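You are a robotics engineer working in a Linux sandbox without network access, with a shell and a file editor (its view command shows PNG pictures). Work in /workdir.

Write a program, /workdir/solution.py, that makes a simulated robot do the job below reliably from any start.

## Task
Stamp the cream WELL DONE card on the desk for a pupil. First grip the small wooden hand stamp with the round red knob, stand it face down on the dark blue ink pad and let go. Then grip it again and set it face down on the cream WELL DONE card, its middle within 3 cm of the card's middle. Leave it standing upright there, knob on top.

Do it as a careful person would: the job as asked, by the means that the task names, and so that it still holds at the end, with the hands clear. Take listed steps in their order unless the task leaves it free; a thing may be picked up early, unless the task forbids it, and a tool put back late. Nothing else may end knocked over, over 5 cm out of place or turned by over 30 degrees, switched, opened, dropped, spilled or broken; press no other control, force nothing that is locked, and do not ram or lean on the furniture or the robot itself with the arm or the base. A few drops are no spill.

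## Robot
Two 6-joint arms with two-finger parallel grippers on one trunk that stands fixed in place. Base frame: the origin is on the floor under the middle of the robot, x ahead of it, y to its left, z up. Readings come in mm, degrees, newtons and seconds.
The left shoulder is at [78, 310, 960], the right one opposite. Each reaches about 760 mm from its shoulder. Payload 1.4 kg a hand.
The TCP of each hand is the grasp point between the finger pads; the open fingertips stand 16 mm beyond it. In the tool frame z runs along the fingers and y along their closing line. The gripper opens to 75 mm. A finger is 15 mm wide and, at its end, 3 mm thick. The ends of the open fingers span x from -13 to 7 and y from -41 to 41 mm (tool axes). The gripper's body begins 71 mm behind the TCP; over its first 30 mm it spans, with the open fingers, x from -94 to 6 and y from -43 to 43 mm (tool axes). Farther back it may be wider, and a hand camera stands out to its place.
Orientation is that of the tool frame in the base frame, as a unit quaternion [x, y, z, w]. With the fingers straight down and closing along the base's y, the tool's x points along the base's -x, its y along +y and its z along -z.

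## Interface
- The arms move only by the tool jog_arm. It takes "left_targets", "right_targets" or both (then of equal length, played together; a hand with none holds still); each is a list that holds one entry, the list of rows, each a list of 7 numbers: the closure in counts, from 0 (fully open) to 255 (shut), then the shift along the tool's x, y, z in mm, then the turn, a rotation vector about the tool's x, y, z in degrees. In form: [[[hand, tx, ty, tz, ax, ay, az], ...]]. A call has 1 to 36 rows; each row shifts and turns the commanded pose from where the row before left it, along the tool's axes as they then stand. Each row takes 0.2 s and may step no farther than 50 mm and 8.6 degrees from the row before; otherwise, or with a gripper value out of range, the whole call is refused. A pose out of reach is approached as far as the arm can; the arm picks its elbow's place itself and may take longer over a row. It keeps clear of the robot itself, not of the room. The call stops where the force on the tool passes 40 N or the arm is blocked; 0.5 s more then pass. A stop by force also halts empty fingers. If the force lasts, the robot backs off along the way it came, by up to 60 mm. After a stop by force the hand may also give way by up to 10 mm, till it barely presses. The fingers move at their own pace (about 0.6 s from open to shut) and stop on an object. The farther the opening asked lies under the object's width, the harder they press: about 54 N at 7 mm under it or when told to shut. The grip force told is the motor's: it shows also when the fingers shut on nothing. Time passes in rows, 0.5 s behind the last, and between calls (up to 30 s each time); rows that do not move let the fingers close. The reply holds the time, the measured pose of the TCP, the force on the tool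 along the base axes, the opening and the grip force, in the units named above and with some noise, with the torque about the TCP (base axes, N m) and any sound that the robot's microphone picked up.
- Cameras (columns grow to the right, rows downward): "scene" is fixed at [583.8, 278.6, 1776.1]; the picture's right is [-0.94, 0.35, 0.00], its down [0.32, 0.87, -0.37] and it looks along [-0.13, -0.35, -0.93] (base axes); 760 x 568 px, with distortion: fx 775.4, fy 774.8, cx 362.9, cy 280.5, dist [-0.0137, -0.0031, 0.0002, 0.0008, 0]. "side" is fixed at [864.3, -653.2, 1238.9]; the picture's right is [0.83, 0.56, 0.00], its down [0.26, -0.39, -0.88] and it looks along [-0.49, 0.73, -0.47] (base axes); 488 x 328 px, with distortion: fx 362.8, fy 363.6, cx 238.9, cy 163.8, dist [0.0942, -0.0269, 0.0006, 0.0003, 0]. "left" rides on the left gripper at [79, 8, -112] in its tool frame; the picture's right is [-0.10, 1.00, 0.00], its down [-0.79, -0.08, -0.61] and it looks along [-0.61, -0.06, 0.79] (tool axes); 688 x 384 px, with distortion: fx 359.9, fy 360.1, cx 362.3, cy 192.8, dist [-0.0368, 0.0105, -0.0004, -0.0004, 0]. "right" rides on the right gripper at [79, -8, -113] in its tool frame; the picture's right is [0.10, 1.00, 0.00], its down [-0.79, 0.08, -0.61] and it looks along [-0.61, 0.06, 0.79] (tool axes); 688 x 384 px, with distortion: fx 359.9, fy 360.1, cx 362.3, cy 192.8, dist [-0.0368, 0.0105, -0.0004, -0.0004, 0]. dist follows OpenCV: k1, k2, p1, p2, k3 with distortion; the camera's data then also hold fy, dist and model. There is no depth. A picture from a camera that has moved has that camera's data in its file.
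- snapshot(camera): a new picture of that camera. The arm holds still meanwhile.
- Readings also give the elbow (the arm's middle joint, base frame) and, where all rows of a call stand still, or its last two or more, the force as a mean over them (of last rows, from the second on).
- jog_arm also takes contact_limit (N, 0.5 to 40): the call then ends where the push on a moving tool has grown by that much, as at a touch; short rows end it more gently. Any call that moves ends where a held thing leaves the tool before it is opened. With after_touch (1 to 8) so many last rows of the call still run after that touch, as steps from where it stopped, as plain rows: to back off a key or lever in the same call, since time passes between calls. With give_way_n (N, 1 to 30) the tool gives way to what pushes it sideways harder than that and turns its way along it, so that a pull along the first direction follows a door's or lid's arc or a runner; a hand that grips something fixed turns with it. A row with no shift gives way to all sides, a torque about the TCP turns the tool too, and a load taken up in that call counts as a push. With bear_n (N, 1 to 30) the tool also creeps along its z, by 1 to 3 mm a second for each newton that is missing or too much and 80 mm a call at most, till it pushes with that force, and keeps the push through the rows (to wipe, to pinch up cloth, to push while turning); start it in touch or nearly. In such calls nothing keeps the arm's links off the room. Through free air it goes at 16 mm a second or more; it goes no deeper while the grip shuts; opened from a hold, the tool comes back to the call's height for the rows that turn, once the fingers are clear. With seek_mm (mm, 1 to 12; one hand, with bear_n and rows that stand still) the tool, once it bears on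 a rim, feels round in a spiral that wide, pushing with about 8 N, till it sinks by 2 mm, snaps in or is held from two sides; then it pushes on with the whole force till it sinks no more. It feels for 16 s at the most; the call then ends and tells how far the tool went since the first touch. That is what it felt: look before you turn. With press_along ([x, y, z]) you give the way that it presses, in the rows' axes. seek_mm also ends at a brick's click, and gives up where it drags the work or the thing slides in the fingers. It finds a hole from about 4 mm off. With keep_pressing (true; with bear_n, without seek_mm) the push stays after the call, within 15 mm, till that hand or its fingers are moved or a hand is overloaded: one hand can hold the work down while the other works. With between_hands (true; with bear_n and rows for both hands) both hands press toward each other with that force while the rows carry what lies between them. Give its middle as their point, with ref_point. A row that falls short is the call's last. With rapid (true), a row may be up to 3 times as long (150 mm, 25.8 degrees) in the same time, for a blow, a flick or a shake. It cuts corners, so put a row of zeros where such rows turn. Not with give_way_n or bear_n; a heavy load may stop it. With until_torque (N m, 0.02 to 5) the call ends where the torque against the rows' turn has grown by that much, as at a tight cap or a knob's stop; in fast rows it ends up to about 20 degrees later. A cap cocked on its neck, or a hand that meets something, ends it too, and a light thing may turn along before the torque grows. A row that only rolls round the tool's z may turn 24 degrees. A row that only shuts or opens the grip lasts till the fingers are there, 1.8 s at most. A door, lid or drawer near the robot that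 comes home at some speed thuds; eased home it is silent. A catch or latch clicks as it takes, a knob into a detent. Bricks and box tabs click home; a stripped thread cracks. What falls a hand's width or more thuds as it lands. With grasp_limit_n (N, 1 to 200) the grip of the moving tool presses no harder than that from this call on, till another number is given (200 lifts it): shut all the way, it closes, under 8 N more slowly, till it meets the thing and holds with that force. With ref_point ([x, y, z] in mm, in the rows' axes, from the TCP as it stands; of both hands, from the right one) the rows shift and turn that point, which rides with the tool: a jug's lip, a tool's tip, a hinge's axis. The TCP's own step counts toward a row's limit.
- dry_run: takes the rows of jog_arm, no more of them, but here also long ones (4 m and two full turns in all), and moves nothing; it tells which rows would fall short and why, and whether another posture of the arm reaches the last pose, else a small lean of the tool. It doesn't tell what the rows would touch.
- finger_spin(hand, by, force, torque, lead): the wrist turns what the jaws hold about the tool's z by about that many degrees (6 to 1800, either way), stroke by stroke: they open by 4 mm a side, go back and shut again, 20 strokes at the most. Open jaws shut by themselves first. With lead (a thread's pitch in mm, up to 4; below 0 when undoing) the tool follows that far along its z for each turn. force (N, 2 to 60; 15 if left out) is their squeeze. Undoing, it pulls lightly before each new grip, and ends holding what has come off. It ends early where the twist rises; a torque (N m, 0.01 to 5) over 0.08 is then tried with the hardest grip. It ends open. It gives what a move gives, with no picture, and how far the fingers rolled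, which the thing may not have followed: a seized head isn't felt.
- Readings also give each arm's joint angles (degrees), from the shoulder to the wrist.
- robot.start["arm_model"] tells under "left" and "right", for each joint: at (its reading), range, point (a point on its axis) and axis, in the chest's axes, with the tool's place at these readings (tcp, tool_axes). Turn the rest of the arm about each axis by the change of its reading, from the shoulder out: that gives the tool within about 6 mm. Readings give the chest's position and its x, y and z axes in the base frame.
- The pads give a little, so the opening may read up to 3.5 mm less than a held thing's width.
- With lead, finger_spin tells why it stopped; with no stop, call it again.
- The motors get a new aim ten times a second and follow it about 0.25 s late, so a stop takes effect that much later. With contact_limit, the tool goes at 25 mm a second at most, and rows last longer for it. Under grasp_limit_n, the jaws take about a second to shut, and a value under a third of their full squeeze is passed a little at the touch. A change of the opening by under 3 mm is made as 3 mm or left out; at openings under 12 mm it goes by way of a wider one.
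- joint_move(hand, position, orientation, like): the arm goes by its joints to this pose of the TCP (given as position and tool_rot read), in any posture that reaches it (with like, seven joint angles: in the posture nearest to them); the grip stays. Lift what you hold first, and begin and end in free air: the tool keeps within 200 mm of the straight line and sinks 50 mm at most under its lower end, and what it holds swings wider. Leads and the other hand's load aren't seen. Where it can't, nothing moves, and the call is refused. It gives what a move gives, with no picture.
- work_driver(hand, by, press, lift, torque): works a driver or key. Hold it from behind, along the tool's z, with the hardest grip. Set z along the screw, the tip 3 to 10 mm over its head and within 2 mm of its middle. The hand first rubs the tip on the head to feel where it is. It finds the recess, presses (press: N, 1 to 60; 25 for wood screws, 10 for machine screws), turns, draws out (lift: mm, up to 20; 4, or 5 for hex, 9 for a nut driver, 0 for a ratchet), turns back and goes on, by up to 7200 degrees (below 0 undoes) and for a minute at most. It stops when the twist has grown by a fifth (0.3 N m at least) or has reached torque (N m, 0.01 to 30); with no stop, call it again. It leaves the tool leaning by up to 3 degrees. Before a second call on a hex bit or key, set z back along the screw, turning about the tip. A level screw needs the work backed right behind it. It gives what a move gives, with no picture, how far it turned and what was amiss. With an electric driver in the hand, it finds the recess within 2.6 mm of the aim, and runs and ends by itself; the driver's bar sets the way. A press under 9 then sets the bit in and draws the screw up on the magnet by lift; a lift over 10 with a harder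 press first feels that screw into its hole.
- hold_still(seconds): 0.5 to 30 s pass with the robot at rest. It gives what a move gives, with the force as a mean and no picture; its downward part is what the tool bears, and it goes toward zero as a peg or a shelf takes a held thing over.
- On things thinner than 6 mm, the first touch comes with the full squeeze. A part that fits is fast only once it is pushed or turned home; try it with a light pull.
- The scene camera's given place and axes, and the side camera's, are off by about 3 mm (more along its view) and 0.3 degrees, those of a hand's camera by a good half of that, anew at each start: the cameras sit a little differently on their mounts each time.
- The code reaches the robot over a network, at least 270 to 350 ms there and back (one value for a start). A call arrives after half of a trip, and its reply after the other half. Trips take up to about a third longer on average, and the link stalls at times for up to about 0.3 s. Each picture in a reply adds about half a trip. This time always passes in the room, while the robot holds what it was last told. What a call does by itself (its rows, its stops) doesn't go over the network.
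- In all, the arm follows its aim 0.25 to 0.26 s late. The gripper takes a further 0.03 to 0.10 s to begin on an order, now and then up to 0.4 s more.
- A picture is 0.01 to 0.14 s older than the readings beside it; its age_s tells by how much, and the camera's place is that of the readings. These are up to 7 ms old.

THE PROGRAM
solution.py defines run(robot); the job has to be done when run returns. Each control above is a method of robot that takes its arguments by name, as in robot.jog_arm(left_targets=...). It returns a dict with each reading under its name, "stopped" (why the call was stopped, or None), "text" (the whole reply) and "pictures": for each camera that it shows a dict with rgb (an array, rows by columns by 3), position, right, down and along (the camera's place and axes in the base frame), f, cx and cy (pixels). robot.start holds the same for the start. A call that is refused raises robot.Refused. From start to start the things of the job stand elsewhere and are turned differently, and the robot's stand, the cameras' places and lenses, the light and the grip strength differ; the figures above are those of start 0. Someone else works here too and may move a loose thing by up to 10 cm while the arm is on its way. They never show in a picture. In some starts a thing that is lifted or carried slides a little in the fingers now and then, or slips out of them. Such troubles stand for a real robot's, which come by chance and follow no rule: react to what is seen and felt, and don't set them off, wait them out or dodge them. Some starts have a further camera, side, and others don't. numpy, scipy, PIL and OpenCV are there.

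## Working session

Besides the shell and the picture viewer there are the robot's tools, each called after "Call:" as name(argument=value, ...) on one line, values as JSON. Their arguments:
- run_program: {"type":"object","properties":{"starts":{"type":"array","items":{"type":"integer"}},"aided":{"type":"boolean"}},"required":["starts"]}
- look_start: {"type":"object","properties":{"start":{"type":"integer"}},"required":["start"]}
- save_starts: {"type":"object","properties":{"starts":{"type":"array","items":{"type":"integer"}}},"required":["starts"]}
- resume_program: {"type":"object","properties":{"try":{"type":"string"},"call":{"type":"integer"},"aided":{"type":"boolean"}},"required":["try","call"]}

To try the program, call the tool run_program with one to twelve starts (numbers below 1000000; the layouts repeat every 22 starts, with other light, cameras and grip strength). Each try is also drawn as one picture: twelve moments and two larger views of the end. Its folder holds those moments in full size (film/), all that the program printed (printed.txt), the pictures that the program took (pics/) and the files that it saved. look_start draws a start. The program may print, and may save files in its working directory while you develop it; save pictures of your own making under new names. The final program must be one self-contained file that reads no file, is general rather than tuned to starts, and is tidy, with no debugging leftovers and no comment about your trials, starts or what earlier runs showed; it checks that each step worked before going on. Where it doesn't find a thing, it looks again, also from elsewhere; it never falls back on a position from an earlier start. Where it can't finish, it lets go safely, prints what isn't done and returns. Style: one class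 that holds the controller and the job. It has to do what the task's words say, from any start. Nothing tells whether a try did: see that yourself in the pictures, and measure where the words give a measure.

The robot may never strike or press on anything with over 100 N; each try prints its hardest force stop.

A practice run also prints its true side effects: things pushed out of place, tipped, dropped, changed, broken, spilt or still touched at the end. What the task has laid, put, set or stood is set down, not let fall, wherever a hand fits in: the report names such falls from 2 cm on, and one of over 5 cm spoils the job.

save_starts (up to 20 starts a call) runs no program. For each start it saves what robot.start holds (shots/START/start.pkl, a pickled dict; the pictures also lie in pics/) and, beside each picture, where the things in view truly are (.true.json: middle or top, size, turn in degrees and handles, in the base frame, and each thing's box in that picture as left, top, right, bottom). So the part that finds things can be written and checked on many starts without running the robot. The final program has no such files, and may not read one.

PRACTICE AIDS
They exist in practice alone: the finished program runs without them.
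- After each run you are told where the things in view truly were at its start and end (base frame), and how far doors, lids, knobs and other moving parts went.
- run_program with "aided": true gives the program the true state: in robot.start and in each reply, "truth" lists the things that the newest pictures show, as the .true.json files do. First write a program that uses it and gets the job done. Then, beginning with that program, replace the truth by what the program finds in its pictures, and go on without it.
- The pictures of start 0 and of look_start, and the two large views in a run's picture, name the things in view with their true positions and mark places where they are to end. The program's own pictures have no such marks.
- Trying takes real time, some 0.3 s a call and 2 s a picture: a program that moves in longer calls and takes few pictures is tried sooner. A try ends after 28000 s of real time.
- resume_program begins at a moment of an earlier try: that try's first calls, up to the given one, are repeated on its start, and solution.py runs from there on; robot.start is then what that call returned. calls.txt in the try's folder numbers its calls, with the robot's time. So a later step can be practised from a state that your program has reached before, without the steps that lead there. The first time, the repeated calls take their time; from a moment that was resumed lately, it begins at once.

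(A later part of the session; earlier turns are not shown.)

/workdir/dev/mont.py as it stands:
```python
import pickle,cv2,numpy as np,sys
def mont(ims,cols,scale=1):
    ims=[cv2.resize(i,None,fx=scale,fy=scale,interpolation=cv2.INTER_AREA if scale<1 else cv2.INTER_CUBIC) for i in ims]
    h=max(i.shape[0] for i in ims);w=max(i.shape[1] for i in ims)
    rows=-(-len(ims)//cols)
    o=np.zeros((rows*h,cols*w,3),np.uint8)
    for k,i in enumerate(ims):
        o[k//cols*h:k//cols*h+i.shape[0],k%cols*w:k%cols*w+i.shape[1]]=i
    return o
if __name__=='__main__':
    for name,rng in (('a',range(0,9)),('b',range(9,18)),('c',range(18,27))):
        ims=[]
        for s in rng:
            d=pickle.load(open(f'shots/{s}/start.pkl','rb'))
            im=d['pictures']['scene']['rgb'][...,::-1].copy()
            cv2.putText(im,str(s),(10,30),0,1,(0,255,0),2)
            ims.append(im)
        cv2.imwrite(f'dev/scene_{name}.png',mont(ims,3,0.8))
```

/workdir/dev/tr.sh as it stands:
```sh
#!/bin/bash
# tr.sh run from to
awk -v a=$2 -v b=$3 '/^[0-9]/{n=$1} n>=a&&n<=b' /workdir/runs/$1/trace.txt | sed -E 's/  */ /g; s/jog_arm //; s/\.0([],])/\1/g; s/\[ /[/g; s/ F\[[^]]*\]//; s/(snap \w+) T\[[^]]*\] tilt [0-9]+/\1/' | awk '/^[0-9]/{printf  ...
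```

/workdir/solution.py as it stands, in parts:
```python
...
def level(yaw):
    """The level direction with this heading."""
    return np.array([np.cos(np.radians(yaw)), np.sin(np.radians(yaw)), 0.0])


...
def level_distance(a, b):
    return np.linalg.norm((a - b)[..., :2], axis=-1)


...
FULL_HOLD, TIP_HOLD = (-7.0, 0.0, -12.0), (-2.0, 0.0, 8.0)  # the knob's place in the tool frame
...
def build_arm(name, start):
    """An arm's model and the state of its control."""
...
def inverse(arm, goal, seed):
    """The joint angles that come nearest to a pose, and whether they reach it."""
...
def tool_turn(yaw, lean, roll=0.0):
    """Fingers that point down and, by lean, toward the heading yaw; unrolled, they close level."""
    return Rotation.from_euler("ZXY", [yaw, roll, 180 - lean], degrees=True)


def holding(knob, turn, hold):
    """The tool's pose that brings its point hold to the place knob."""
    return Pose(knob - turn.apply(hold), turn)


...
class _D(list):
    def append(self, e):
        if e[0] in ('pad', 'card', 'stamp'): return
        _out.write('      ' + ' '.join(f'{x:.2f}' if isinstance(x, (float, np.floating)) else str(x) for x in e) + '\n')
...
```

```bash
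cd /workdir && dev/tr.sh 014_start24 0 31; echo; dev/tr.sh 014_start22 33 50
```

```text
1 right 12r t3.1 p[286.1, -331.8, 995.9] gap 58.9 0.1 T[601, 35, 782] tilt 0 
2 left 14r t6.8 p[286.7, 331.8, 995.9] gap 58.9 0.0 T[601, 35, 782] tilt 0 
3 snap scene survey [599.6 35.3 801.4] 0.00 0.00 [562. -160. 762.] [570. -64. 752.] plan right 41 20 [562. -160. 762.]
4 right 22r t13.5 p[531.2, -8, 844.2] gap 58.9 0.2 T[601, 35, 782] tilt 0 
5 snap right sight 0.95 seen [607.8 52.4 815.4] [-2.2 1.7] [-54.9 11. 85. ]
6 right 9r t16.9 p[581.3, 35.9, 817.1] gap 58.9 0.0 T[601, 35, 782] tilt 0  track [-1.2 -0.7 2.1]
7 snap right sight 0.95 seen [605.8 48.9 812.4] [-1.9 1.4] [-17.8 -1.7 21.7]
8 right 6r t19.6 p[611.7, 47.6, 799.2] gap 58.9 0.0 T[601, 35, 782] tilt 0  track [3.7 -2.7 0.5]
9 snap right sight 0.96 seen [615.6 37.9 815.8] [-3.6 -0.1] [-9.5 -10.4 -13.7]
10 right 2r t21.7 p[613.7, 44.2, 800] gap 58.9 0.1 T[601, 35, 782] tilt 0  track [-3.5 5.5 0.8]
11 snap right sight 0.97 seen [618.1 34.2 815.9] [-4.4 -0.7] [-9.3 -10.8 -13. ]
12 right 2r t23.6 p[620.2, 32.9, 798.6] gap 58.9 0.0 T[601, 35, 782] tilt 0  track [0.8 -2.1 -1.4]
13 snap right sight 0.95 seen [617.3 33.7 815.5] [-6. -0.8] [-9.5 2.2 -14.1]
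14 right 2r t25.9 p[621.1, 33.3, 800.2] gap 22.4 58.2 T[603, 32, 783] tilt 4 
15 right 3r t27.4 p[621.2, 31.5, 831.8] gap 22.4 58.9 T[601, 30, 812] tilt 4  track [1. -1.4 1.2]
16 snap right sight 0.94 inhand [-8. -2.7 -13.4] [-4.4 -3.2]
17 snap scene slab [562. -160. 762.]
18 right 7r t31.0 p[595.3, -61.2, 824.1] gap 22.4 59.0 T[591, -68, 811] tilt 4  track [-4.3 0.9 -8.1]
19 snap right sight 0.95 inhand [-8.5 -2.5 -14.2] [-4.2 -2.5]
20 snap scene slab None
21 right 7r t34.6 p[580.9, -161.9, 832.8] gap 22.4 59.0 T[576, -165, 820] tilt 4  track [0.3 1.3 1.6]
22 snap right sight 0.95 inhand [-8.5 -2.7 -14.4] [-4.7 -2.1]
23 snap scene slab None
24 right 8r t38.3 p[579.5, -164.3, 806.8] gap 22.4 59.0 T[576, -168, 796] tilt 4  track [-1.2 -1.4 -0.3] down 0 -4.25
25 right 3r t39.8 p[579.5, -164.4, 805.4] gap 22.4 59.0 T[576, -168, 795] tilt 4  track [0. -0.1 2.6] down 2.60 -5.65
26 right 3r t41.2 p[579.6, -164.3, 805.1] gap 22.4 58.6 T[576, -168, 795] tilt 4  track [0.1 0.1 3.7] down 6.30 -5.95
27 right 1r t42.2 p[579.8, -164.5, 806.2] gap 22.4 58.8 T[576, -168, 795] tilt 4 
28 right 2r t43.7 p[579.2, -164.2, 805.3] gap 58.5 0.0 T[577, -166, 794] tilt 0 
29 right 6r t45.7 p[497.7, -187.8, 837.1] gap 58.5 0.1 T[577, -166, 794] tilt 0  track [-1.4 -0.9 -2.3]
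30 right 18r t50.2 p[285.8, -332.7, 998] gap 58.5 0.1 T[577, -166, 794] tilt 0 
31 snap scene survey [577. -163.9 813.4] 0.00 0.00 [562. -160. 762.] [570. -64. 752.]


33 snap right sight 0.97 seen [668.9 -238.6 801.2] [4.1 2.2] [-10.2 -1.2 -14.4]
34 right 2r t63.7 p[671.9, -237.3, 784] gap 22.3 54.2 T[660, -237, 794] tilt 0 
35 right 3r t65.1 p[668.8, -237.2, 799.7] gap 22.3 54.1 T[657, -238, 809] tilt 1  track [-2.9 -0.1 -4.1]
36 snap right sight 0.97 inhand [-9.8 -0.7 -14.5] [4.7 2.2]
37 snap scene slab [644. -18. 752.]
38 right 8r t68.8 p[665.4, -117.3, 805.1] gap 22.3 54.6 T[654, -118, 814] tilt 1  track [0.1 -0.5 1.1]
39 snap right sight 0.96 inhand [-9.5 -1.2 -14.8] [4.2 3. ]
40 snap scene slab [644. -18. 752.]
41 right 7r t72.2 p[659.6, -14.9, 804.4] gap 22.3 54.1 T[652, -12, 805] tilt 1  track [0.3 -0.4 0.4]
42 snap right sight 0.96 inhand [-9.3 -0.6 -15.2] [3.7 3.7]
43 snap scene slab None
44 right 10r t76.2 p[665.8, -11.7, 782.3] gap 22.3 54.3 T[659, -9, 784] tilt 0 award card MOVED [646, -21, 751]->[653, -18, 751]  track [5.9 3.1 12.5] down 12.46 8.46
45 right 1r t77.4 p[666.2, -12.3, 784.9] gap 22.3 53.9 T[659, -9, 785] tilt 0 award card MOVED [653, -18, 751]->[654, -17, 751] 
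46 right 2r t78.8 p[666.8, -12.4, 786] gap 58.4 0.2 T[660, -10, 783] tilt 0 award card MOVED [654, -17, 751]->[654, -18, 751] 
47 right 7r t81.1 p[591.3, -49, 817.1] gap 58.4 0.1 T[655, -8, 783] tilt 0 award card MOVED [654, -18, 751]->[648, -16, 751]  track [-0.3 -0.3 -2.5]
48 right 22r t86.3 p[284, -334.6, 996.2] gap 58.4 0.0 T[655, -8, 783] tilt 0 
49 snap scene survey [653.1 -5.4 801.4] 0.00 0.00 [660. -232. 762.] [648. -12. 752.]
```

```bash
cd /workdir && grep -n "plan" runs/014_start22/trace.txt; sed -n '/^44 /,/^48 /p' runs/014_start22/trace.txt | cut -c1-220; ls runs/014_start22 runs/014_start22/film; cat dev/pm.py; grep -h plan runs/014_*/trace.txt
```

```text
5:      plan right 35 20 [ 660. -232.  762.]
57:      plan right 45 20 [646. -18. 752.]
44 jog_arm right 10r t76.2 p[665.8, -11.7, 782.3] F[3.1, 0.6, 3.2] gap 22.3 54.3 T[659.0, -9.0, 784.0] tilt 0 award card MOVED [646.0, -21.0, 751.0]->[653.0, -18.0, 751.0] 
      track [ 5.9  3.1 12.5]
      down 12.46 8.46
45 jog_arm right 1r t77.4 p[666.2, -12.3, 784.9] F[-15.4, -6.9, 2.0] gap 22.3 53.9 T[659.0, -9.0, 785.0] tilt 0 award card MOVED [653.0, -18.0, 751.0]->[654.0, -17.0, 751.0] 
46 jog_arm right 2r t78.8 p[666.8, -12.4, 786.0] F[-0.4, 0.8, -0.4] gap 58.4 0.2 T[660.0, -10.0, 783.0] tilt 0 award card MOVED [654.0, -17.0, 751.0]->[654.0, -18.0, 751.0] 
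47 jog_arm right 7r t81.1 p[591.3, -49.0, 817.1] F[9.6, 4.8, -3.0] gap 58.4 0.1 T[655.0, -8.0, 783.0] tilt 0 award card MOVED [654.0, -18.0, 751.0]->[648.0, -16.0, 751.0] 
      track [-0.3 -0.3 -2.5]
48 jog_arm right 22r t86.3 p[284.0, -334.6, 996.2] F[-0.8, 1.0, -0.3] gap 58.4 0.0 T[655.0, -8.0, 783.0] tilt 0 
runs/014_start22:
calls.txt
film
film.png
log.pkl
pics
printed.txt
solution.py
trace.txt

runs/014_start22/film:
00_0s.png
01_8s.png
02_21s.png
03_25s.png
04_34s.png
05_47s.png
06_49s.png
07_61s.png
08_70s.png
09_73s.png
10_86s.png
11_87s.png
import sys,cv2,glob,os
from mont import mont
run=sys.argv[1];cols=int(sys.argv[2]);sc=float(sys.argv[3])
fs=[]
for pat in sys.argv[4:]: fs+=sorted(glob.glob(f'/workdir/runs/{run}*/pics/{pat}*.png'))
ims=[]
for f in fs:
    im=cv2.imread(f)
    if 'right' in f or 'left' in f: im=im[::-1,::-1].copy()
    cv2.putText(im,os.path.basename(f)[:-4],(5,25),0,.8,(0,255,0),2);ims.append(im)
cv2.imwrite('/workdir/dev/m.png',mont(ims,cols,sc))
      plan left 47 20 [528.  92. 750.]
      plan right 37 20 [ 608. -180.  762.]
      plan right 35 20 [506. -24. 752.]
      plan left 59 20 [640. -76. 762.]
      plan left 59 20 [640. -76. 762.]
      plan right 45 20 [570. 102. 752.]
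      plan left 53 20 [612. -88. 762.]
      plan right 35 20 [548.  56. 752.]
      plan right 35 20 [ 660. -232.  762.]
      plan right 45 20 [646. -18. 752.]
      plan left 39 20 [ 512. -132.  762.]
      plan right 35 20 [496.   0. 752.]
      plan right 41 20 [ 562. -160.  762.]
      plan right 35 20 [570. -64. 752.]
      plan right 35 0 [658. -88. 762.]
      plan right 43 20 [ 492. -182.  752.]
      plan right 39 20 [ 562. -204.  762.]
      plan right 35 20 [438. -18. 752.]
      plan right 35 0 [ 648. -174.  762.]
      plan right 35 20 [472.  38. 752.]
      plan left 35 20 [ 442. -160.  762.]
      plan right 35 20 [388. -20. 752.]
```

```bash
cd /workdir/dev && ls ../runs/014_start22/pics | tail -30; python3 - <<'E'
import cv2
from mont import mont
ims=[cv2.imread('/workdir/runs/014_start22/film/'+f) for f in ('09_73s.png','10_86s.png')]
print(ims[0].shape)
cv2.imwrite('m.png',mont(ims,2,1.0))
E
```

```text
019_scene.json
019_scene.png
021_right.json
021_right.png
022_scene.json
022_scene.png
031_scene.json
031_scene.png
032_scene.json
032_scene.png
035_right.json
035_right.png
037_right.json
037_right.png
040_right.json
040_right.png
043_right.json
043_right.png
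044_scene.json
044_scene.png
046_right.json
046_right.png
047_scene.json
047_scene.png
049_right.json
049_right.png
050_scene.json
050_scene.png
058_scene.json
058_scene.png
(400, 640, 3)
```

View /workdir/dev/m.png

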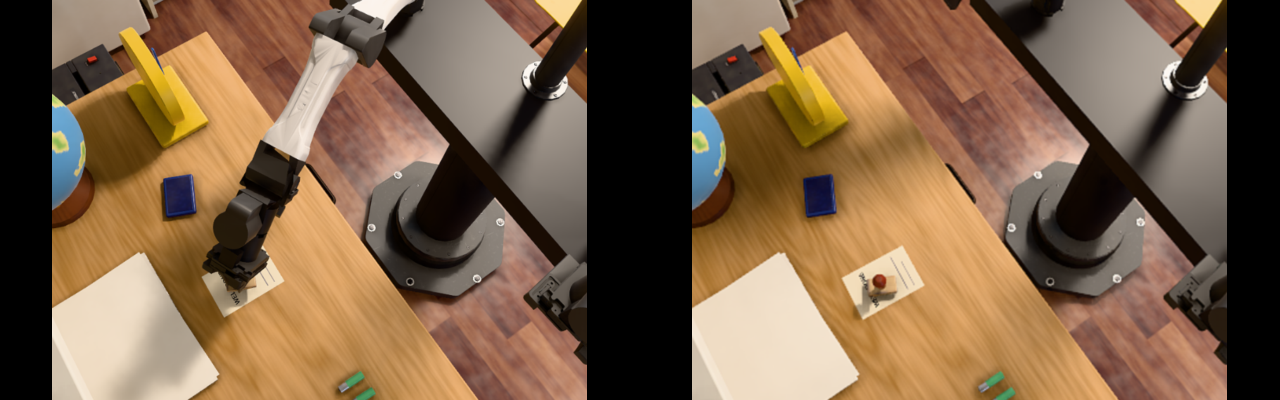

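```bash
cd /workdir/dev && python3 pm.py 014_start22 2 1.0 040_right 049_right; python3 - <<'E'
import pickle
L=pickle.load(open('/workdir/runs/014_start22/log.pkl','rb'))
for i in (41,44,45,46,47):
    r=L[i][2]
    print(i,r['right_joint angles'],[ (t['name'],t['centre'],t.get('turn'),t.get('size')) for t in r['truth'] if t['name'] in('marking stamp','award card')])
print([t for t in L[47][2]['truth'] if t['name']=='marking stamp'])
E
```

```text
41 [25.4, 74.9, 0.0, 34.0, 26.4, 90.0, -0.2] [('marking stamp', [652.0, -12.0, 805.0], None, [54.0, 32.0, 64.0]), ('award card', [646.0, -21.0, 751.0], None, [90.0, 130.0, 2.0])]
44 [25.4, 77.6, 0.0, 34.6, 21.5, 89.9, -0.2] [('marking stamp', [659.0, -9.0, 784.0], None, [54.0, 32.0, 64.0]), ('award card', [653.0, -18.0, 751.0], None, [90.0, 130.0, 2.0])]
45 [25.4, 78.1, 0.0, 32.8, 23.1, 89.9, -0.2] [('marking stamp', [659.0, -9.0, 785.0], None, [54.0, 32.0, 64.0]), ('award card', [654.0, -17.0, 751.0], None, [90.0, 130.0, 2.0])]
46 [25.4, 78.0, 0.0, 32.7, 23.1, 89.9, -0.2] [('marking stamp', [660.0, -10.0, 783.0], None, [54.0, 32.0, 64.0]), ('award card', [654.0, -18.0, 751.0], None, [90.0, 130.0, 2.0])]
47 [25.2, 49.5, 0.0, 81.7, 2.7, 89.5, -0.3] [('marking stamp', [655.0, -8.0, 783.0], None, [54.0, 32.0, 64.0]), ('award card', [648.0, -16.0, 751.0], None, [90.0, 130.0, 2.0])]
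[{'name': 'marking stamp', 'centre': [655.0, -8.0, 783.0], 'size': [54.0, 32.0, 64.0], 'yaw': 154.0, 'tilt': 0, 'foot_top_z': [751.0, 815.0]}]
```

View /workdir/dev/m.png

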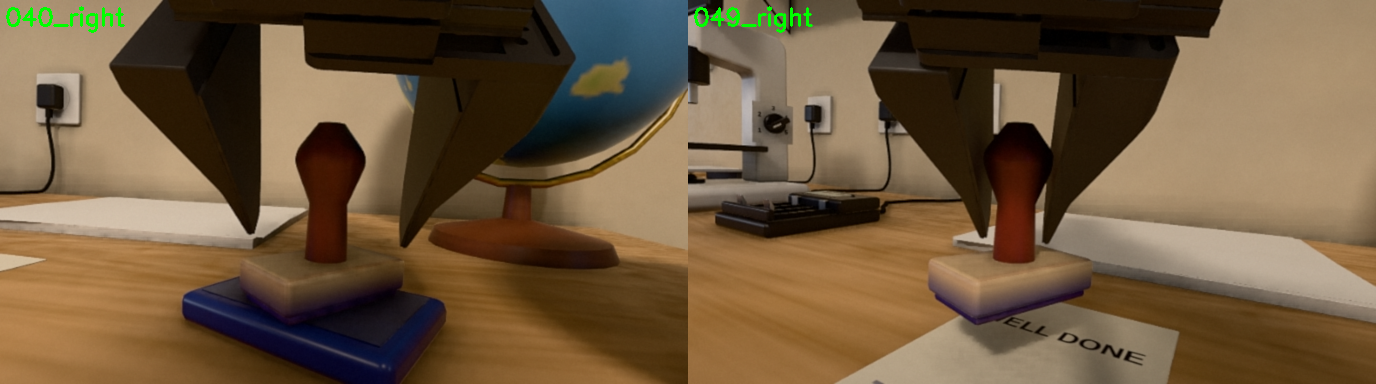

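```bash
cd /workdir/dev && grep -n "def settle" -A22 part2_v1.py; grep -n "settle" part2_v1.py; cd ..; for p in 008 009 010; do python3 dev/rep.py $p; done 2>/dev/null | grep -o -E "^[0-9]+_start[0-9]+|pad[0-9]+ |END [0-9]+" | tr '\n' ' '
```

```text
192:    def settle(self, arm, goal, tolerance):
193-        """Make up for what the arm lies off the goal."""
194-        for _ in range(3):
195-            if np.linalg.norm(self.pose(arm).position - goal.position) < tolerance:
196-                break
197-            if not self.move(arm, goal, speed=25):
198-                return False
199-        return True
200-
201-    def set_fingers(self, arm, closure, **options):
202-        arm.closure = closure
203-        return self.jog(arm, [arm.command] * 2, **options)
204-
205-    def park(self, arm):
206-        """Draw the arm in along its own line, then swing it out of the cameras' view."""
207-        if not arm.parked:
208-            yaw, outward = bearing(arm, self.pose(arm).position), np.sign(arm.points[0, 1])
209-            arm.parked = self.travel(arm, folded(arm, yaw), folded(arm, 8 * outward))
210-
211-    # ------------------------------------------------------------ looking
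212-
213-    def survey(self):
214-        """The stamp, the pad and the card, seen with the arms out of the way."""
192:    def settle(self, arm, goal, tolerance):
321:            if not (self.move(arm, goal) and self.settle(arm, goal, 7) and self.holds(arm)):
```

```bash
cd /workdir; ls runs | cut -c1-3 | uniq -c | tr '\n' ' '; cat dev/rep.py; ls runs/*/log.pkl | wc -l
```

```text
      1 003       1 004       2 005       6 006       8 007       5 011       1 012       4 013      10 014 import pickle,sys,glob,numpy as np,re
np.set_printoptions(suppress=True,linewidth=200,precision=0)
for d in sorted(glob.glob(f'/workdir/runs/{sys.argv[1]}*'),key=lambda d:int(re.findall(r'start(\d+)',d)[0])):
    log=pickle.load(open(d+'/log.pkl','rb'));T={};ev=[];gap={'left':75,'right':75};t=0;maxz=0;mt=0;hi=0
    for i,(n,kw,r) in enumerate(log):
        old=dict(T);T.update({x['name']:x for x in r.get('truth') or []})
        if 'marking stamp' not in T: continue
        S=T['marking stamp'];c=np.array(S['centre']);held=min(gap.values())<30
        if n!='snapshot':
            t=r['time_s']
            for h in gap:
                g=r[h+'_finger_gap']
                if g<30<=gap[h]: ev.append(f'{i}:grip{h[0].upper()} g{g:.0f} t{S["tilt"]}');hi=0
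                if gap[h]<30<=g:
                    o=old['marking stamp'];e=min(((np.linalg.norm(c[:2]-T[k]['centre'][:2]),k[-3:]) for k in('ink pad','award card')))
                    ev.append(f'{i}:rel hi{hi:.0f} dz{o["centre"][2]-c[2]:.0f} t{o["tilt"]}>{S["tilt"]} {e[1]}{e[0]:.0f}')
                gap[h]=g
            if r['stopped']: ev.append(f'{i}:STOP({r["stopped"].split(": ")[1][:25]}) z{c[2]:.0f} t{S["tilt"]}')
        hi=max(hi,c[2]-782)
        for k in('marking stamp','ink pad','award card','teaching clock'):
            if k in old and not(k=='marking stamp' and (held or min(gap.values())<30)):
                m=np.linalg.norm(np.array(T[k]['centre'])-old[k]['centre'])
                if m>4.5: ev.append(f'{i}:{k.split()[1].upper()}+{m:.0f}')
    print(d.split('/')[-1],f'{t:.0f}s',len(log),' | '.join(ev),'END',round(np.linalg.norm(c[:2]-T['award card']['centre'][:2])),S['tilt'],repr(open(d+'/printed.txt').read()[-100:].replace('Done: the stamp was inked and stands upright on the card.\n','ok')))
33
```

```bash
cd /workdir && dev/tr.sh 014_start17 3 34; echo; dev/tr.sh 014_start27 3 34
```

```text
3 snap scene survey [707.7 183.4 801.4] 0.00 0.00 [640. -76. 762.] [570. 102. 752.] plan left 59 20 [640. -76. 762.]
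4 left 21r t15.3 p[630.7, 192.6, 846.7] gap 59.1 0.1 T[709, 188, 782] tilt 0 
5 snap left sight 0.97 seen [718.6 193.4 772. ] [0.2 -0.6] [19.2 17.6 112.4]
6 left 21r t21.2 p[286, 329.7, 996.5] gap 59.1 0.0 T[709, 188, 782] tilt 0 
7 snap scene survey [707.6 183.4 801.4] 0.00 0.00 [640. -76. 762.] [570. 102. 752.] plan left 59 20 [640. -76. 762.]
8 left 21r t27.7 p[629.9, 192.4, 846.1] gap 59.1 0.0 T[709, 188, 782] tilt 0 
9 snap left sight 0.96 seen [717.7 193.2 772.3] [0.4 -1. ] [17.2 17.6 112. ]
10 left 11r t31.5 p[693.6, 202.5, 774.7] gap 59.1 0.0 T[709, 188, 782] tilt 0  track [1.3 4.8 1.5]
11 snap left sight 0.97 seen [726.6 188.8 781. ] [1. -0.6] [-23.5 -7.7 26.6]
12 left 7r t34.6 p[734.6, 187.9, 772.8] gap 59.1 0.0 T[709, 188, 782] tilt 0  track [1.5 0.3 3.9]
13 snap left sight 0.96 seen [717.8 186.5 789.8] [4.5 -1.9] [-6.2 -4.3 -22.7]
14 left 6r t37.4 p[699.2, 189.6, 780.1] gap 59.1 0.0 T[709, 188, 782] tilt 0  track [-2.4 0.2 -6.8]
15 left 5r t39.2 p[725.7, 184.1, 780.2] gap 59.1 0.1 T[709, 188, 782] tilt 0  track [1.3 -1.2 2.6]
16 snap left sight 0.98 seen [717.7 187.5 787.7] [8. -2.6] [-2.1 1.9 -11.2]
17 left 5r t41.8 p[701, 191.3, 783.1] gap 59.1 0.0 T[709, 188, 782] tilt 0  track [-0.4 0.9 -1.8]
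18 left 5r t43.6 p[724.9, 184.3, 777.8] gap 59.1 0.0 T[709, 188, 782] tilt 0  track [0.7 -2. 2.3]
19 snap left sight 0.98 seen [719.4 188.5 787.8] [9.8 -2.7] [-5.3 3.1 -10.5]
20 left 2r t45.6 p[725.8, 186.7, 778.5] gap 59.1 0.0 T[709, 188, 782] tilt 0  track [0.3 -0.7 0.7]
21 snap left sight 0.98 seen [719.3 190.6 787.9] [10.2 -2.8] [-4.4 2.6 -10.9]
22 left 2r t48.0 p[726.3, 187.2, 778.9] gap 22.8 57.6 T[709, 187, 782] tilt 0 
23 left 3r t49.4 p[722.4, 187.4, 804.1] gap 22.8 57.8 T[705, 188, 807] tilt 1  track [-3.4 0.7 -6.4]
24 snap left sight 0.97 inhand [-3.8 0.7 -11.4] [11.2 -3.7]
25 snap scene slab [640. -76. 762.]
26 left 11r t53.7 p[686.2, 21.7, 812.4] gap 22.8 57.6 T[672, 25, 814] tilt 1  track [1. 0.9 1.5]
27 snap left sight 0.97 inhand [-3.7 0.5 -11.6] [10.3 -6.5]
28 snap scene slab [640. -76. 762.]
29 left 7r t57.3 p[659.7, -76.6, 810.3] gap 22.8 57.7 T[650, -72, 808] tilt 1  track [-0.3 2.1 -0.5]
30 snap left sight 0.97 inhand [-3.8 0.9 -11.8] [9. -7.6]
31 snap scene slab None
32 left 7r t60.8 p[663.8, -81.6, 797.3] gap 22.8 58.2 T[655, -78, 794] tilt 0 ink pad MOVED [640, -72, 756]->[641, -73, 756]  track [3.9 -2.5 10.7] down 10.69 6.69
33 left 1r t61.9 p[663.3, -80.9, 797.7] gap 22.8 58.3 T[654, -77, 794] tilt 1 
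34 left 2r t63.3 p[665.8, -82, 804.1] gap 58.8 0.0 T[654, -77, 794] tilt 0 


3 snap scene survey [659.6 70.2 801.4] 0.00 0.00 [648. -174. 762.] [476. 36. 752.] plan right 35 0 [648. -174. 762.]
4 right 23r t16.1 p[592.3, 33.2, 847.4] gap 58.9 0.1 T[658, 73, 782] tilt 0 
5 snap right sight 0.98 seen [672.1 73.6 785.1] [0.1 0.3] [11. -7.6 108.2]
6 right 10r t19.8 p[651.3, 56.6, 787.2] gap 58.9 0.0 T[658, 73, 782] tilt 0  track [0.8 -3.6 1. ]
7 snap right sight 0.96 seen [674.8 76.8 790. ] [1.4 1.1] [-17.3 4.9 25.4]
8 right 6r t22.7 p[674.7, 75.6, 784.2] gap 58.9 0.1 T[658, 73, 782] tilt 0  track [-6.2 -5. 6.1]
9 snap right sight 0.95 seen [665.8 76.6 804.9] [1.2 2. ] [-14.3 5.5 -16.6]
10 right 5r t25.4 p[654.4, 67.3, 783.6] gap 58.9 0.1 T[658, 73, 782] tilt 0 award card MOVED [474, 38, 751]->[470, 40, 751]  track [2.3 -0.8 -18.7]
11 right 4r t27.1 p[665.6, 78.7, 782.7] gap 58.9 0.0 T[658, 73, 782] tilt 0 award card MOVED [470, 40, 751]->[469, 40, 751]  track [-6.2 -1.6 -10.3]
12 snap right sight 0.94 seen [671.4 80.8 799.2] [0.4 2.2] [-17.4 -1.3 -2.8]
13 right 4r t29.5 p[658.6, 70.2, 791.9] gap 58.9 0.1 T[658, 73, 782] tilt 0  track [0.9 -2.2 -4.7]
14 right 5r t31.5 p[671.4, 85.4, 787.8] gap 58.9 0.0 T[658, 73, 782] tilt 0  track [-6. 0.9 0.5]
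15 snap right sight 0.96 seen [664.4 77.1 806.3] [1.8 2.1] [-11. -3.4 -18.1]
16 right 5r t34.2 p[649.1, 64.4, 787.9] gap 58.9 0.2 T[658, 73, 782] tilt 0  track [-1.6 -4.3 -15.8]
17 right 5r t36.3 p[669.4, 82.8, 796.4] gap 58.9 0.1 T[658, 73, 782] tilt 0  track [-1. 2. 2.1]
18 snap right sight 0.97 seen [664.8 76.8 802.5] [4.3 2.5] [-1.9 -2.7 -9.2]
19 right 2r t38.6 p[669.8, 82.3, 796.9] gap 22.6 56.6 T[657, 75, 783] tilt 4 
20 right 3r t40.0 p[667.7, 82.5, 821.8] gap 22.6 56.9 T[656, 75, 802] tilt 3  track [-1.7 -0.3 -6.6]
21 snap right sight 0.96 inhand [0.7 0.6 -8.5] [3.8 5.6]
22 snap scene slab [648. -174. 762.]
23 right 10r t44.3 p[665.5, -66.9, 832.3] gap 22.6 57.9 T[646, -70, 827] tilt 4  track [-1. -0.4 1.3]
24 snap right sight 0.97 inhand [0.9 0.5 -9. ] [4.4 5. ]
25 snap scene slab None
26 right 7r t48.0 p[664.5, -168.3, 832.1] gap 22.6 57.4 T[645, -170, 828] tilt 4  track [1.2 -0. 1.1]
27 snap right sight 0.96 inhand [0.9 0.7 -9.1] [5.3 4.3]
28 snap scene slab None
29 right 8r t51.9 p[661.6, -168.8, 806.1] gap 22.6 57.4 T[642, -171, 802] tilt 4  track [-1.8 -0.4 -0.8] down 0 -4.79
30 right 3r t53.4 p[661.3, -168.1, 801.9] gap 22.6 56.5 T[642, -171, 798] tilt 4  track [-0.3 0.7 -0.2] down 0 -8.99
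31 right 3r t54.9 p[661.8, -168.5, 799.3] gap 22.6 57.0 T[642, -171, 796] tilt 4  track [0.5 -0.4 1.4] down 1.40 -11.59
32 right 3r t56.4 p[663.9, -168.6, 799.5] gap 22.6 57.0 T[644, -170, 796] tilt 5 ink pad MOVED [646, -172, 756]->[647, -172, 756]  track [2.1 -0.1 4.2] down 5.60 -11.39
33 right 1r t57.5 p[663.9, -168.3, 799.9] gap 22.6 57.3 T[644, -170, 796] tilt 5 
34 right 2r t59.0 p[663.9, -168.3, 799.9] gap 58.9 0.1 T[646, -171, 794] tilt 0 
```

```bash
cd /workdir && cat > dev/reach.py <<'E'
import pickle,runpy,json,numpy as np
g=runpy.run_path('/workdir/solution.py');globals().update({k:v for k,v in g.items() if not k.startswith('__')})
st=pickle.load(open('shots/0/start.pkl','rb'));arm=build_arm('right',st)
for z in (801.4,813.4):
  o=[]
  for lean in range(30,66,5):
    d=500
    while inverse(arm,holding(np.append((arm.points[0]+d*level(25))[:2],z),tool_turn(25,lean),FULL_HOLD),arm.at)[1]: d+=2
    o.append((lean,d-2))
  print(z,o)
print(arm.limits, st['arm_model']['right']['range'])
rows={}
for n in range(100):
    st=pickle.load(open(f'shots/{n}/start.pkl','rb'));A=[build_arm(h,st) for h in('right','left')]
    import glob
    T={}
    for f in glob.glob(f'shots/{n}/pics/*.true.json'):
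        j=json.load(open(f)); j=j if isinstance(j,list) else j.get('things',j)
        T.update({t['name']:np.array(t['centre']) for t in j if 'centre' in t})
    if len({'marking stamp','ink pad','award card'}&set(T))<3: continue
    D={k:[level_distance(T[k],a.points[0]) for a in A] for k in('marking stamp','ink pad','award card')}
    s,p,c=D.values()
    rows.setdefault(n%22,[]).append((int(min(np.maximum(s,p))),int(min(np.maximum(p,c))),int(max(min(s),min(p),min(c))),int(A[0].points[0][2])))
for k,v in rows.items(): print(k,v)
E
python3 dev/reach.py
```

```text
801.4 [(30, 614), (35, 634), (40, 652), (45, 670), (50, 686), (55, 702), (60, 714), (65, 726)]
813.4 [(30, 612), (35, 632), (40, 652), (45, 670), (50, 686), (55, 702), (60, 714), (65, 726)]
[[-144.  169.]
 [ -84.  114.]
 [  14.  171.]
 [ -84.   84.]
 [   6.  174.]
 [-114.  114.]] [[-148.0, 173.0], [-88.0, 118.0], [0.0, 0.0], [2.0, 175.0], [-88.0, 88.0], [2.0, 178.0], [-118.0, 118.0]]
0 [(605, 648, 648, 919), (605, 648, 648, 919), (605, 649, 649, 919), (605, 649, 649, 919), (605, 649, 649, 918)]
1 [(627, 529, 529, 919), (628, 529, 529, 919), (628, 529, 529, 919), (628, 529, 529, 919), (627, 529, 529, 919)]
2 [(636, 561, 602, 919), (636, 561, 602, 919), (636, 561, 602, 919), (636, 561, 602, 918), (636, 561, 602, 919)]
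3 [(707, 635, 677, 919), (707, 635, 676, 919), (707, 635, 677, 919), (707, 635, 677, 919), (707, 635, 677, 919)]
4 [(617, 505, 537, 919), (617, 505, 537, 919), (617, 505, 537, 919), (617, 505, 537, 919), (617, 505, 537, 919)]
5 [(704, 599, 639, 919), (704, 599, 639, 919), (704, 599, 639, 919), (704, 599, 639, 919), (704, 599, 639, 919)]
6 [(601, 434, 527, 919), (601, 434, 527, 919), (602, 434, 527, 919), (601, 434, 527, 919), (601, 434, 527, 919)]
7 [(587, 587, 587, 919), (587, 587, 587, 919), (587, 587, 587, 918), (587, 587, 587, 919), (587, 587, 587, 919)]
8 [(729, 642, 633, 919), (729, 642, 633, 919), (729, 642, 633, 919), (729, 642, 633, 919), (729, 642, 633, 919)]
9 [(675, 575, 581, 919), (675, 575, 581, 919), (675, 575, 581, 919), (676, 575, 581, 919), (675, 575, 581, 919)]
10 [(588, 574, 574, 919), (588, 574, 574, 919), (588, 574, 574, 919), (588, 574, 574, 919), (588, 574, 574, 919)]
11 [(593, 521, 521, 919), (593, 521, 521, 919), (593, 521, 521, 918), (593, 521, 521, 919), (593, 521, 521, 919)]
12 [(660, 622, 622, 919), (660, 622, 622, 919), (660, 622, 622, 919), (660, 622, 622, 919)]
13 [(707, 597, 631, 919), (707, 597, 631, 919), (707, 597, 631, 918), (707, 597, 631, 919)]
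14 [(575, 645, 645, 919), (576, 645, 645, 919), (576, 645, 645, 919), (576, 645, 645, 919)]
15 [(722, 558, 648, 919), (723, 558, 648, 919), (722, 557, 647, 919), (722, 557, 647, 919)]
16 [(642, 578, 642, 919), (642, 578, 642, 919), (642, 578, 642, 919), (642, 578, 642, 919)]
17 [(688, 652, 658, 918), (689, 652, 658, 919), (688, 652, 658, 919), (688, 652, 658, 919)]
18 [(561, 642, 597, 919), (562, 642, 597, 919), (561, 642, 597, 919), (561, 642, 597, 919)]
19 [(674, 599, 587, 919), (674, 599, 587, 919), (674, 599, 587, 919), (674, 599, 587, 919)]
20 [(621, 595, 595, 919), (622, 595, 595, 919), (621, 595, 595, 919), (621, 595, 595, 919)]
21 [(603, 493, 493, 918), (603, 493, 493, 919), (603, 493, 493, 919), (603, 493, 493, 919)]
```

```bash
cd /workdir && python3 - <<'E'
import glob,re
for f in sorted(glob.glob('runs/*/trace.txt')):
    out=None
    for l in open(f):
        m=re.match(r'\s+plan (right|left) (\d+) ?(\d+)?',l)
        if m:
            if out: print(out)
            lean=int(m[2]) if m[3]!='0' else 61
            out=f'{f.split("/")[1]} lean {lean}:' if lean>=45 else None
        m=re.match(r'\s+seen \[([^]]*)\] \[([^]]*)\] \[([^]]*)\]',l)
        if m and out: out+=' z%.0f t%.0f,%.0f;'%(float(m[1].split()[2]),*map(float,m[2].split()))
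    if out: print(out)
E
```

```text
013_start18 lean 55: z805 t-0,2; z807 t2,2; z808 t3,3;
014_start15 lean 47: z812 t-3,-0; z809 t-3,0; z808 t-5,1; z808 t-5,1;
014_start17 lean 59: z772 t0,-1;
014_start17 lean 59: z772 t0,-1; z781 t1,-1; z790 t4,-2; z788 t8,-3; z788 t10,-3; z788 t10,-3;
014_start17 lean 45: z823 t0,-3; z822 t1,-2; z821 t-1,-3;
014_start19 lean 53: z800 t-0,5; z800 t2,4; z800 t2,4;
014_start22 lean 45: z794 t4,2; z798 t4,2; z801 t4,2;
014_start25 lean 61: z819 t-1,-0; z817 t-0,-0; z818 t0,-0; z818 t2,1;
014_start27 lean 61: z785 t0,0; z790 t1,1; z805 t1,2; z799 t0,2; z806 t2,2; z802 t4,2;
```

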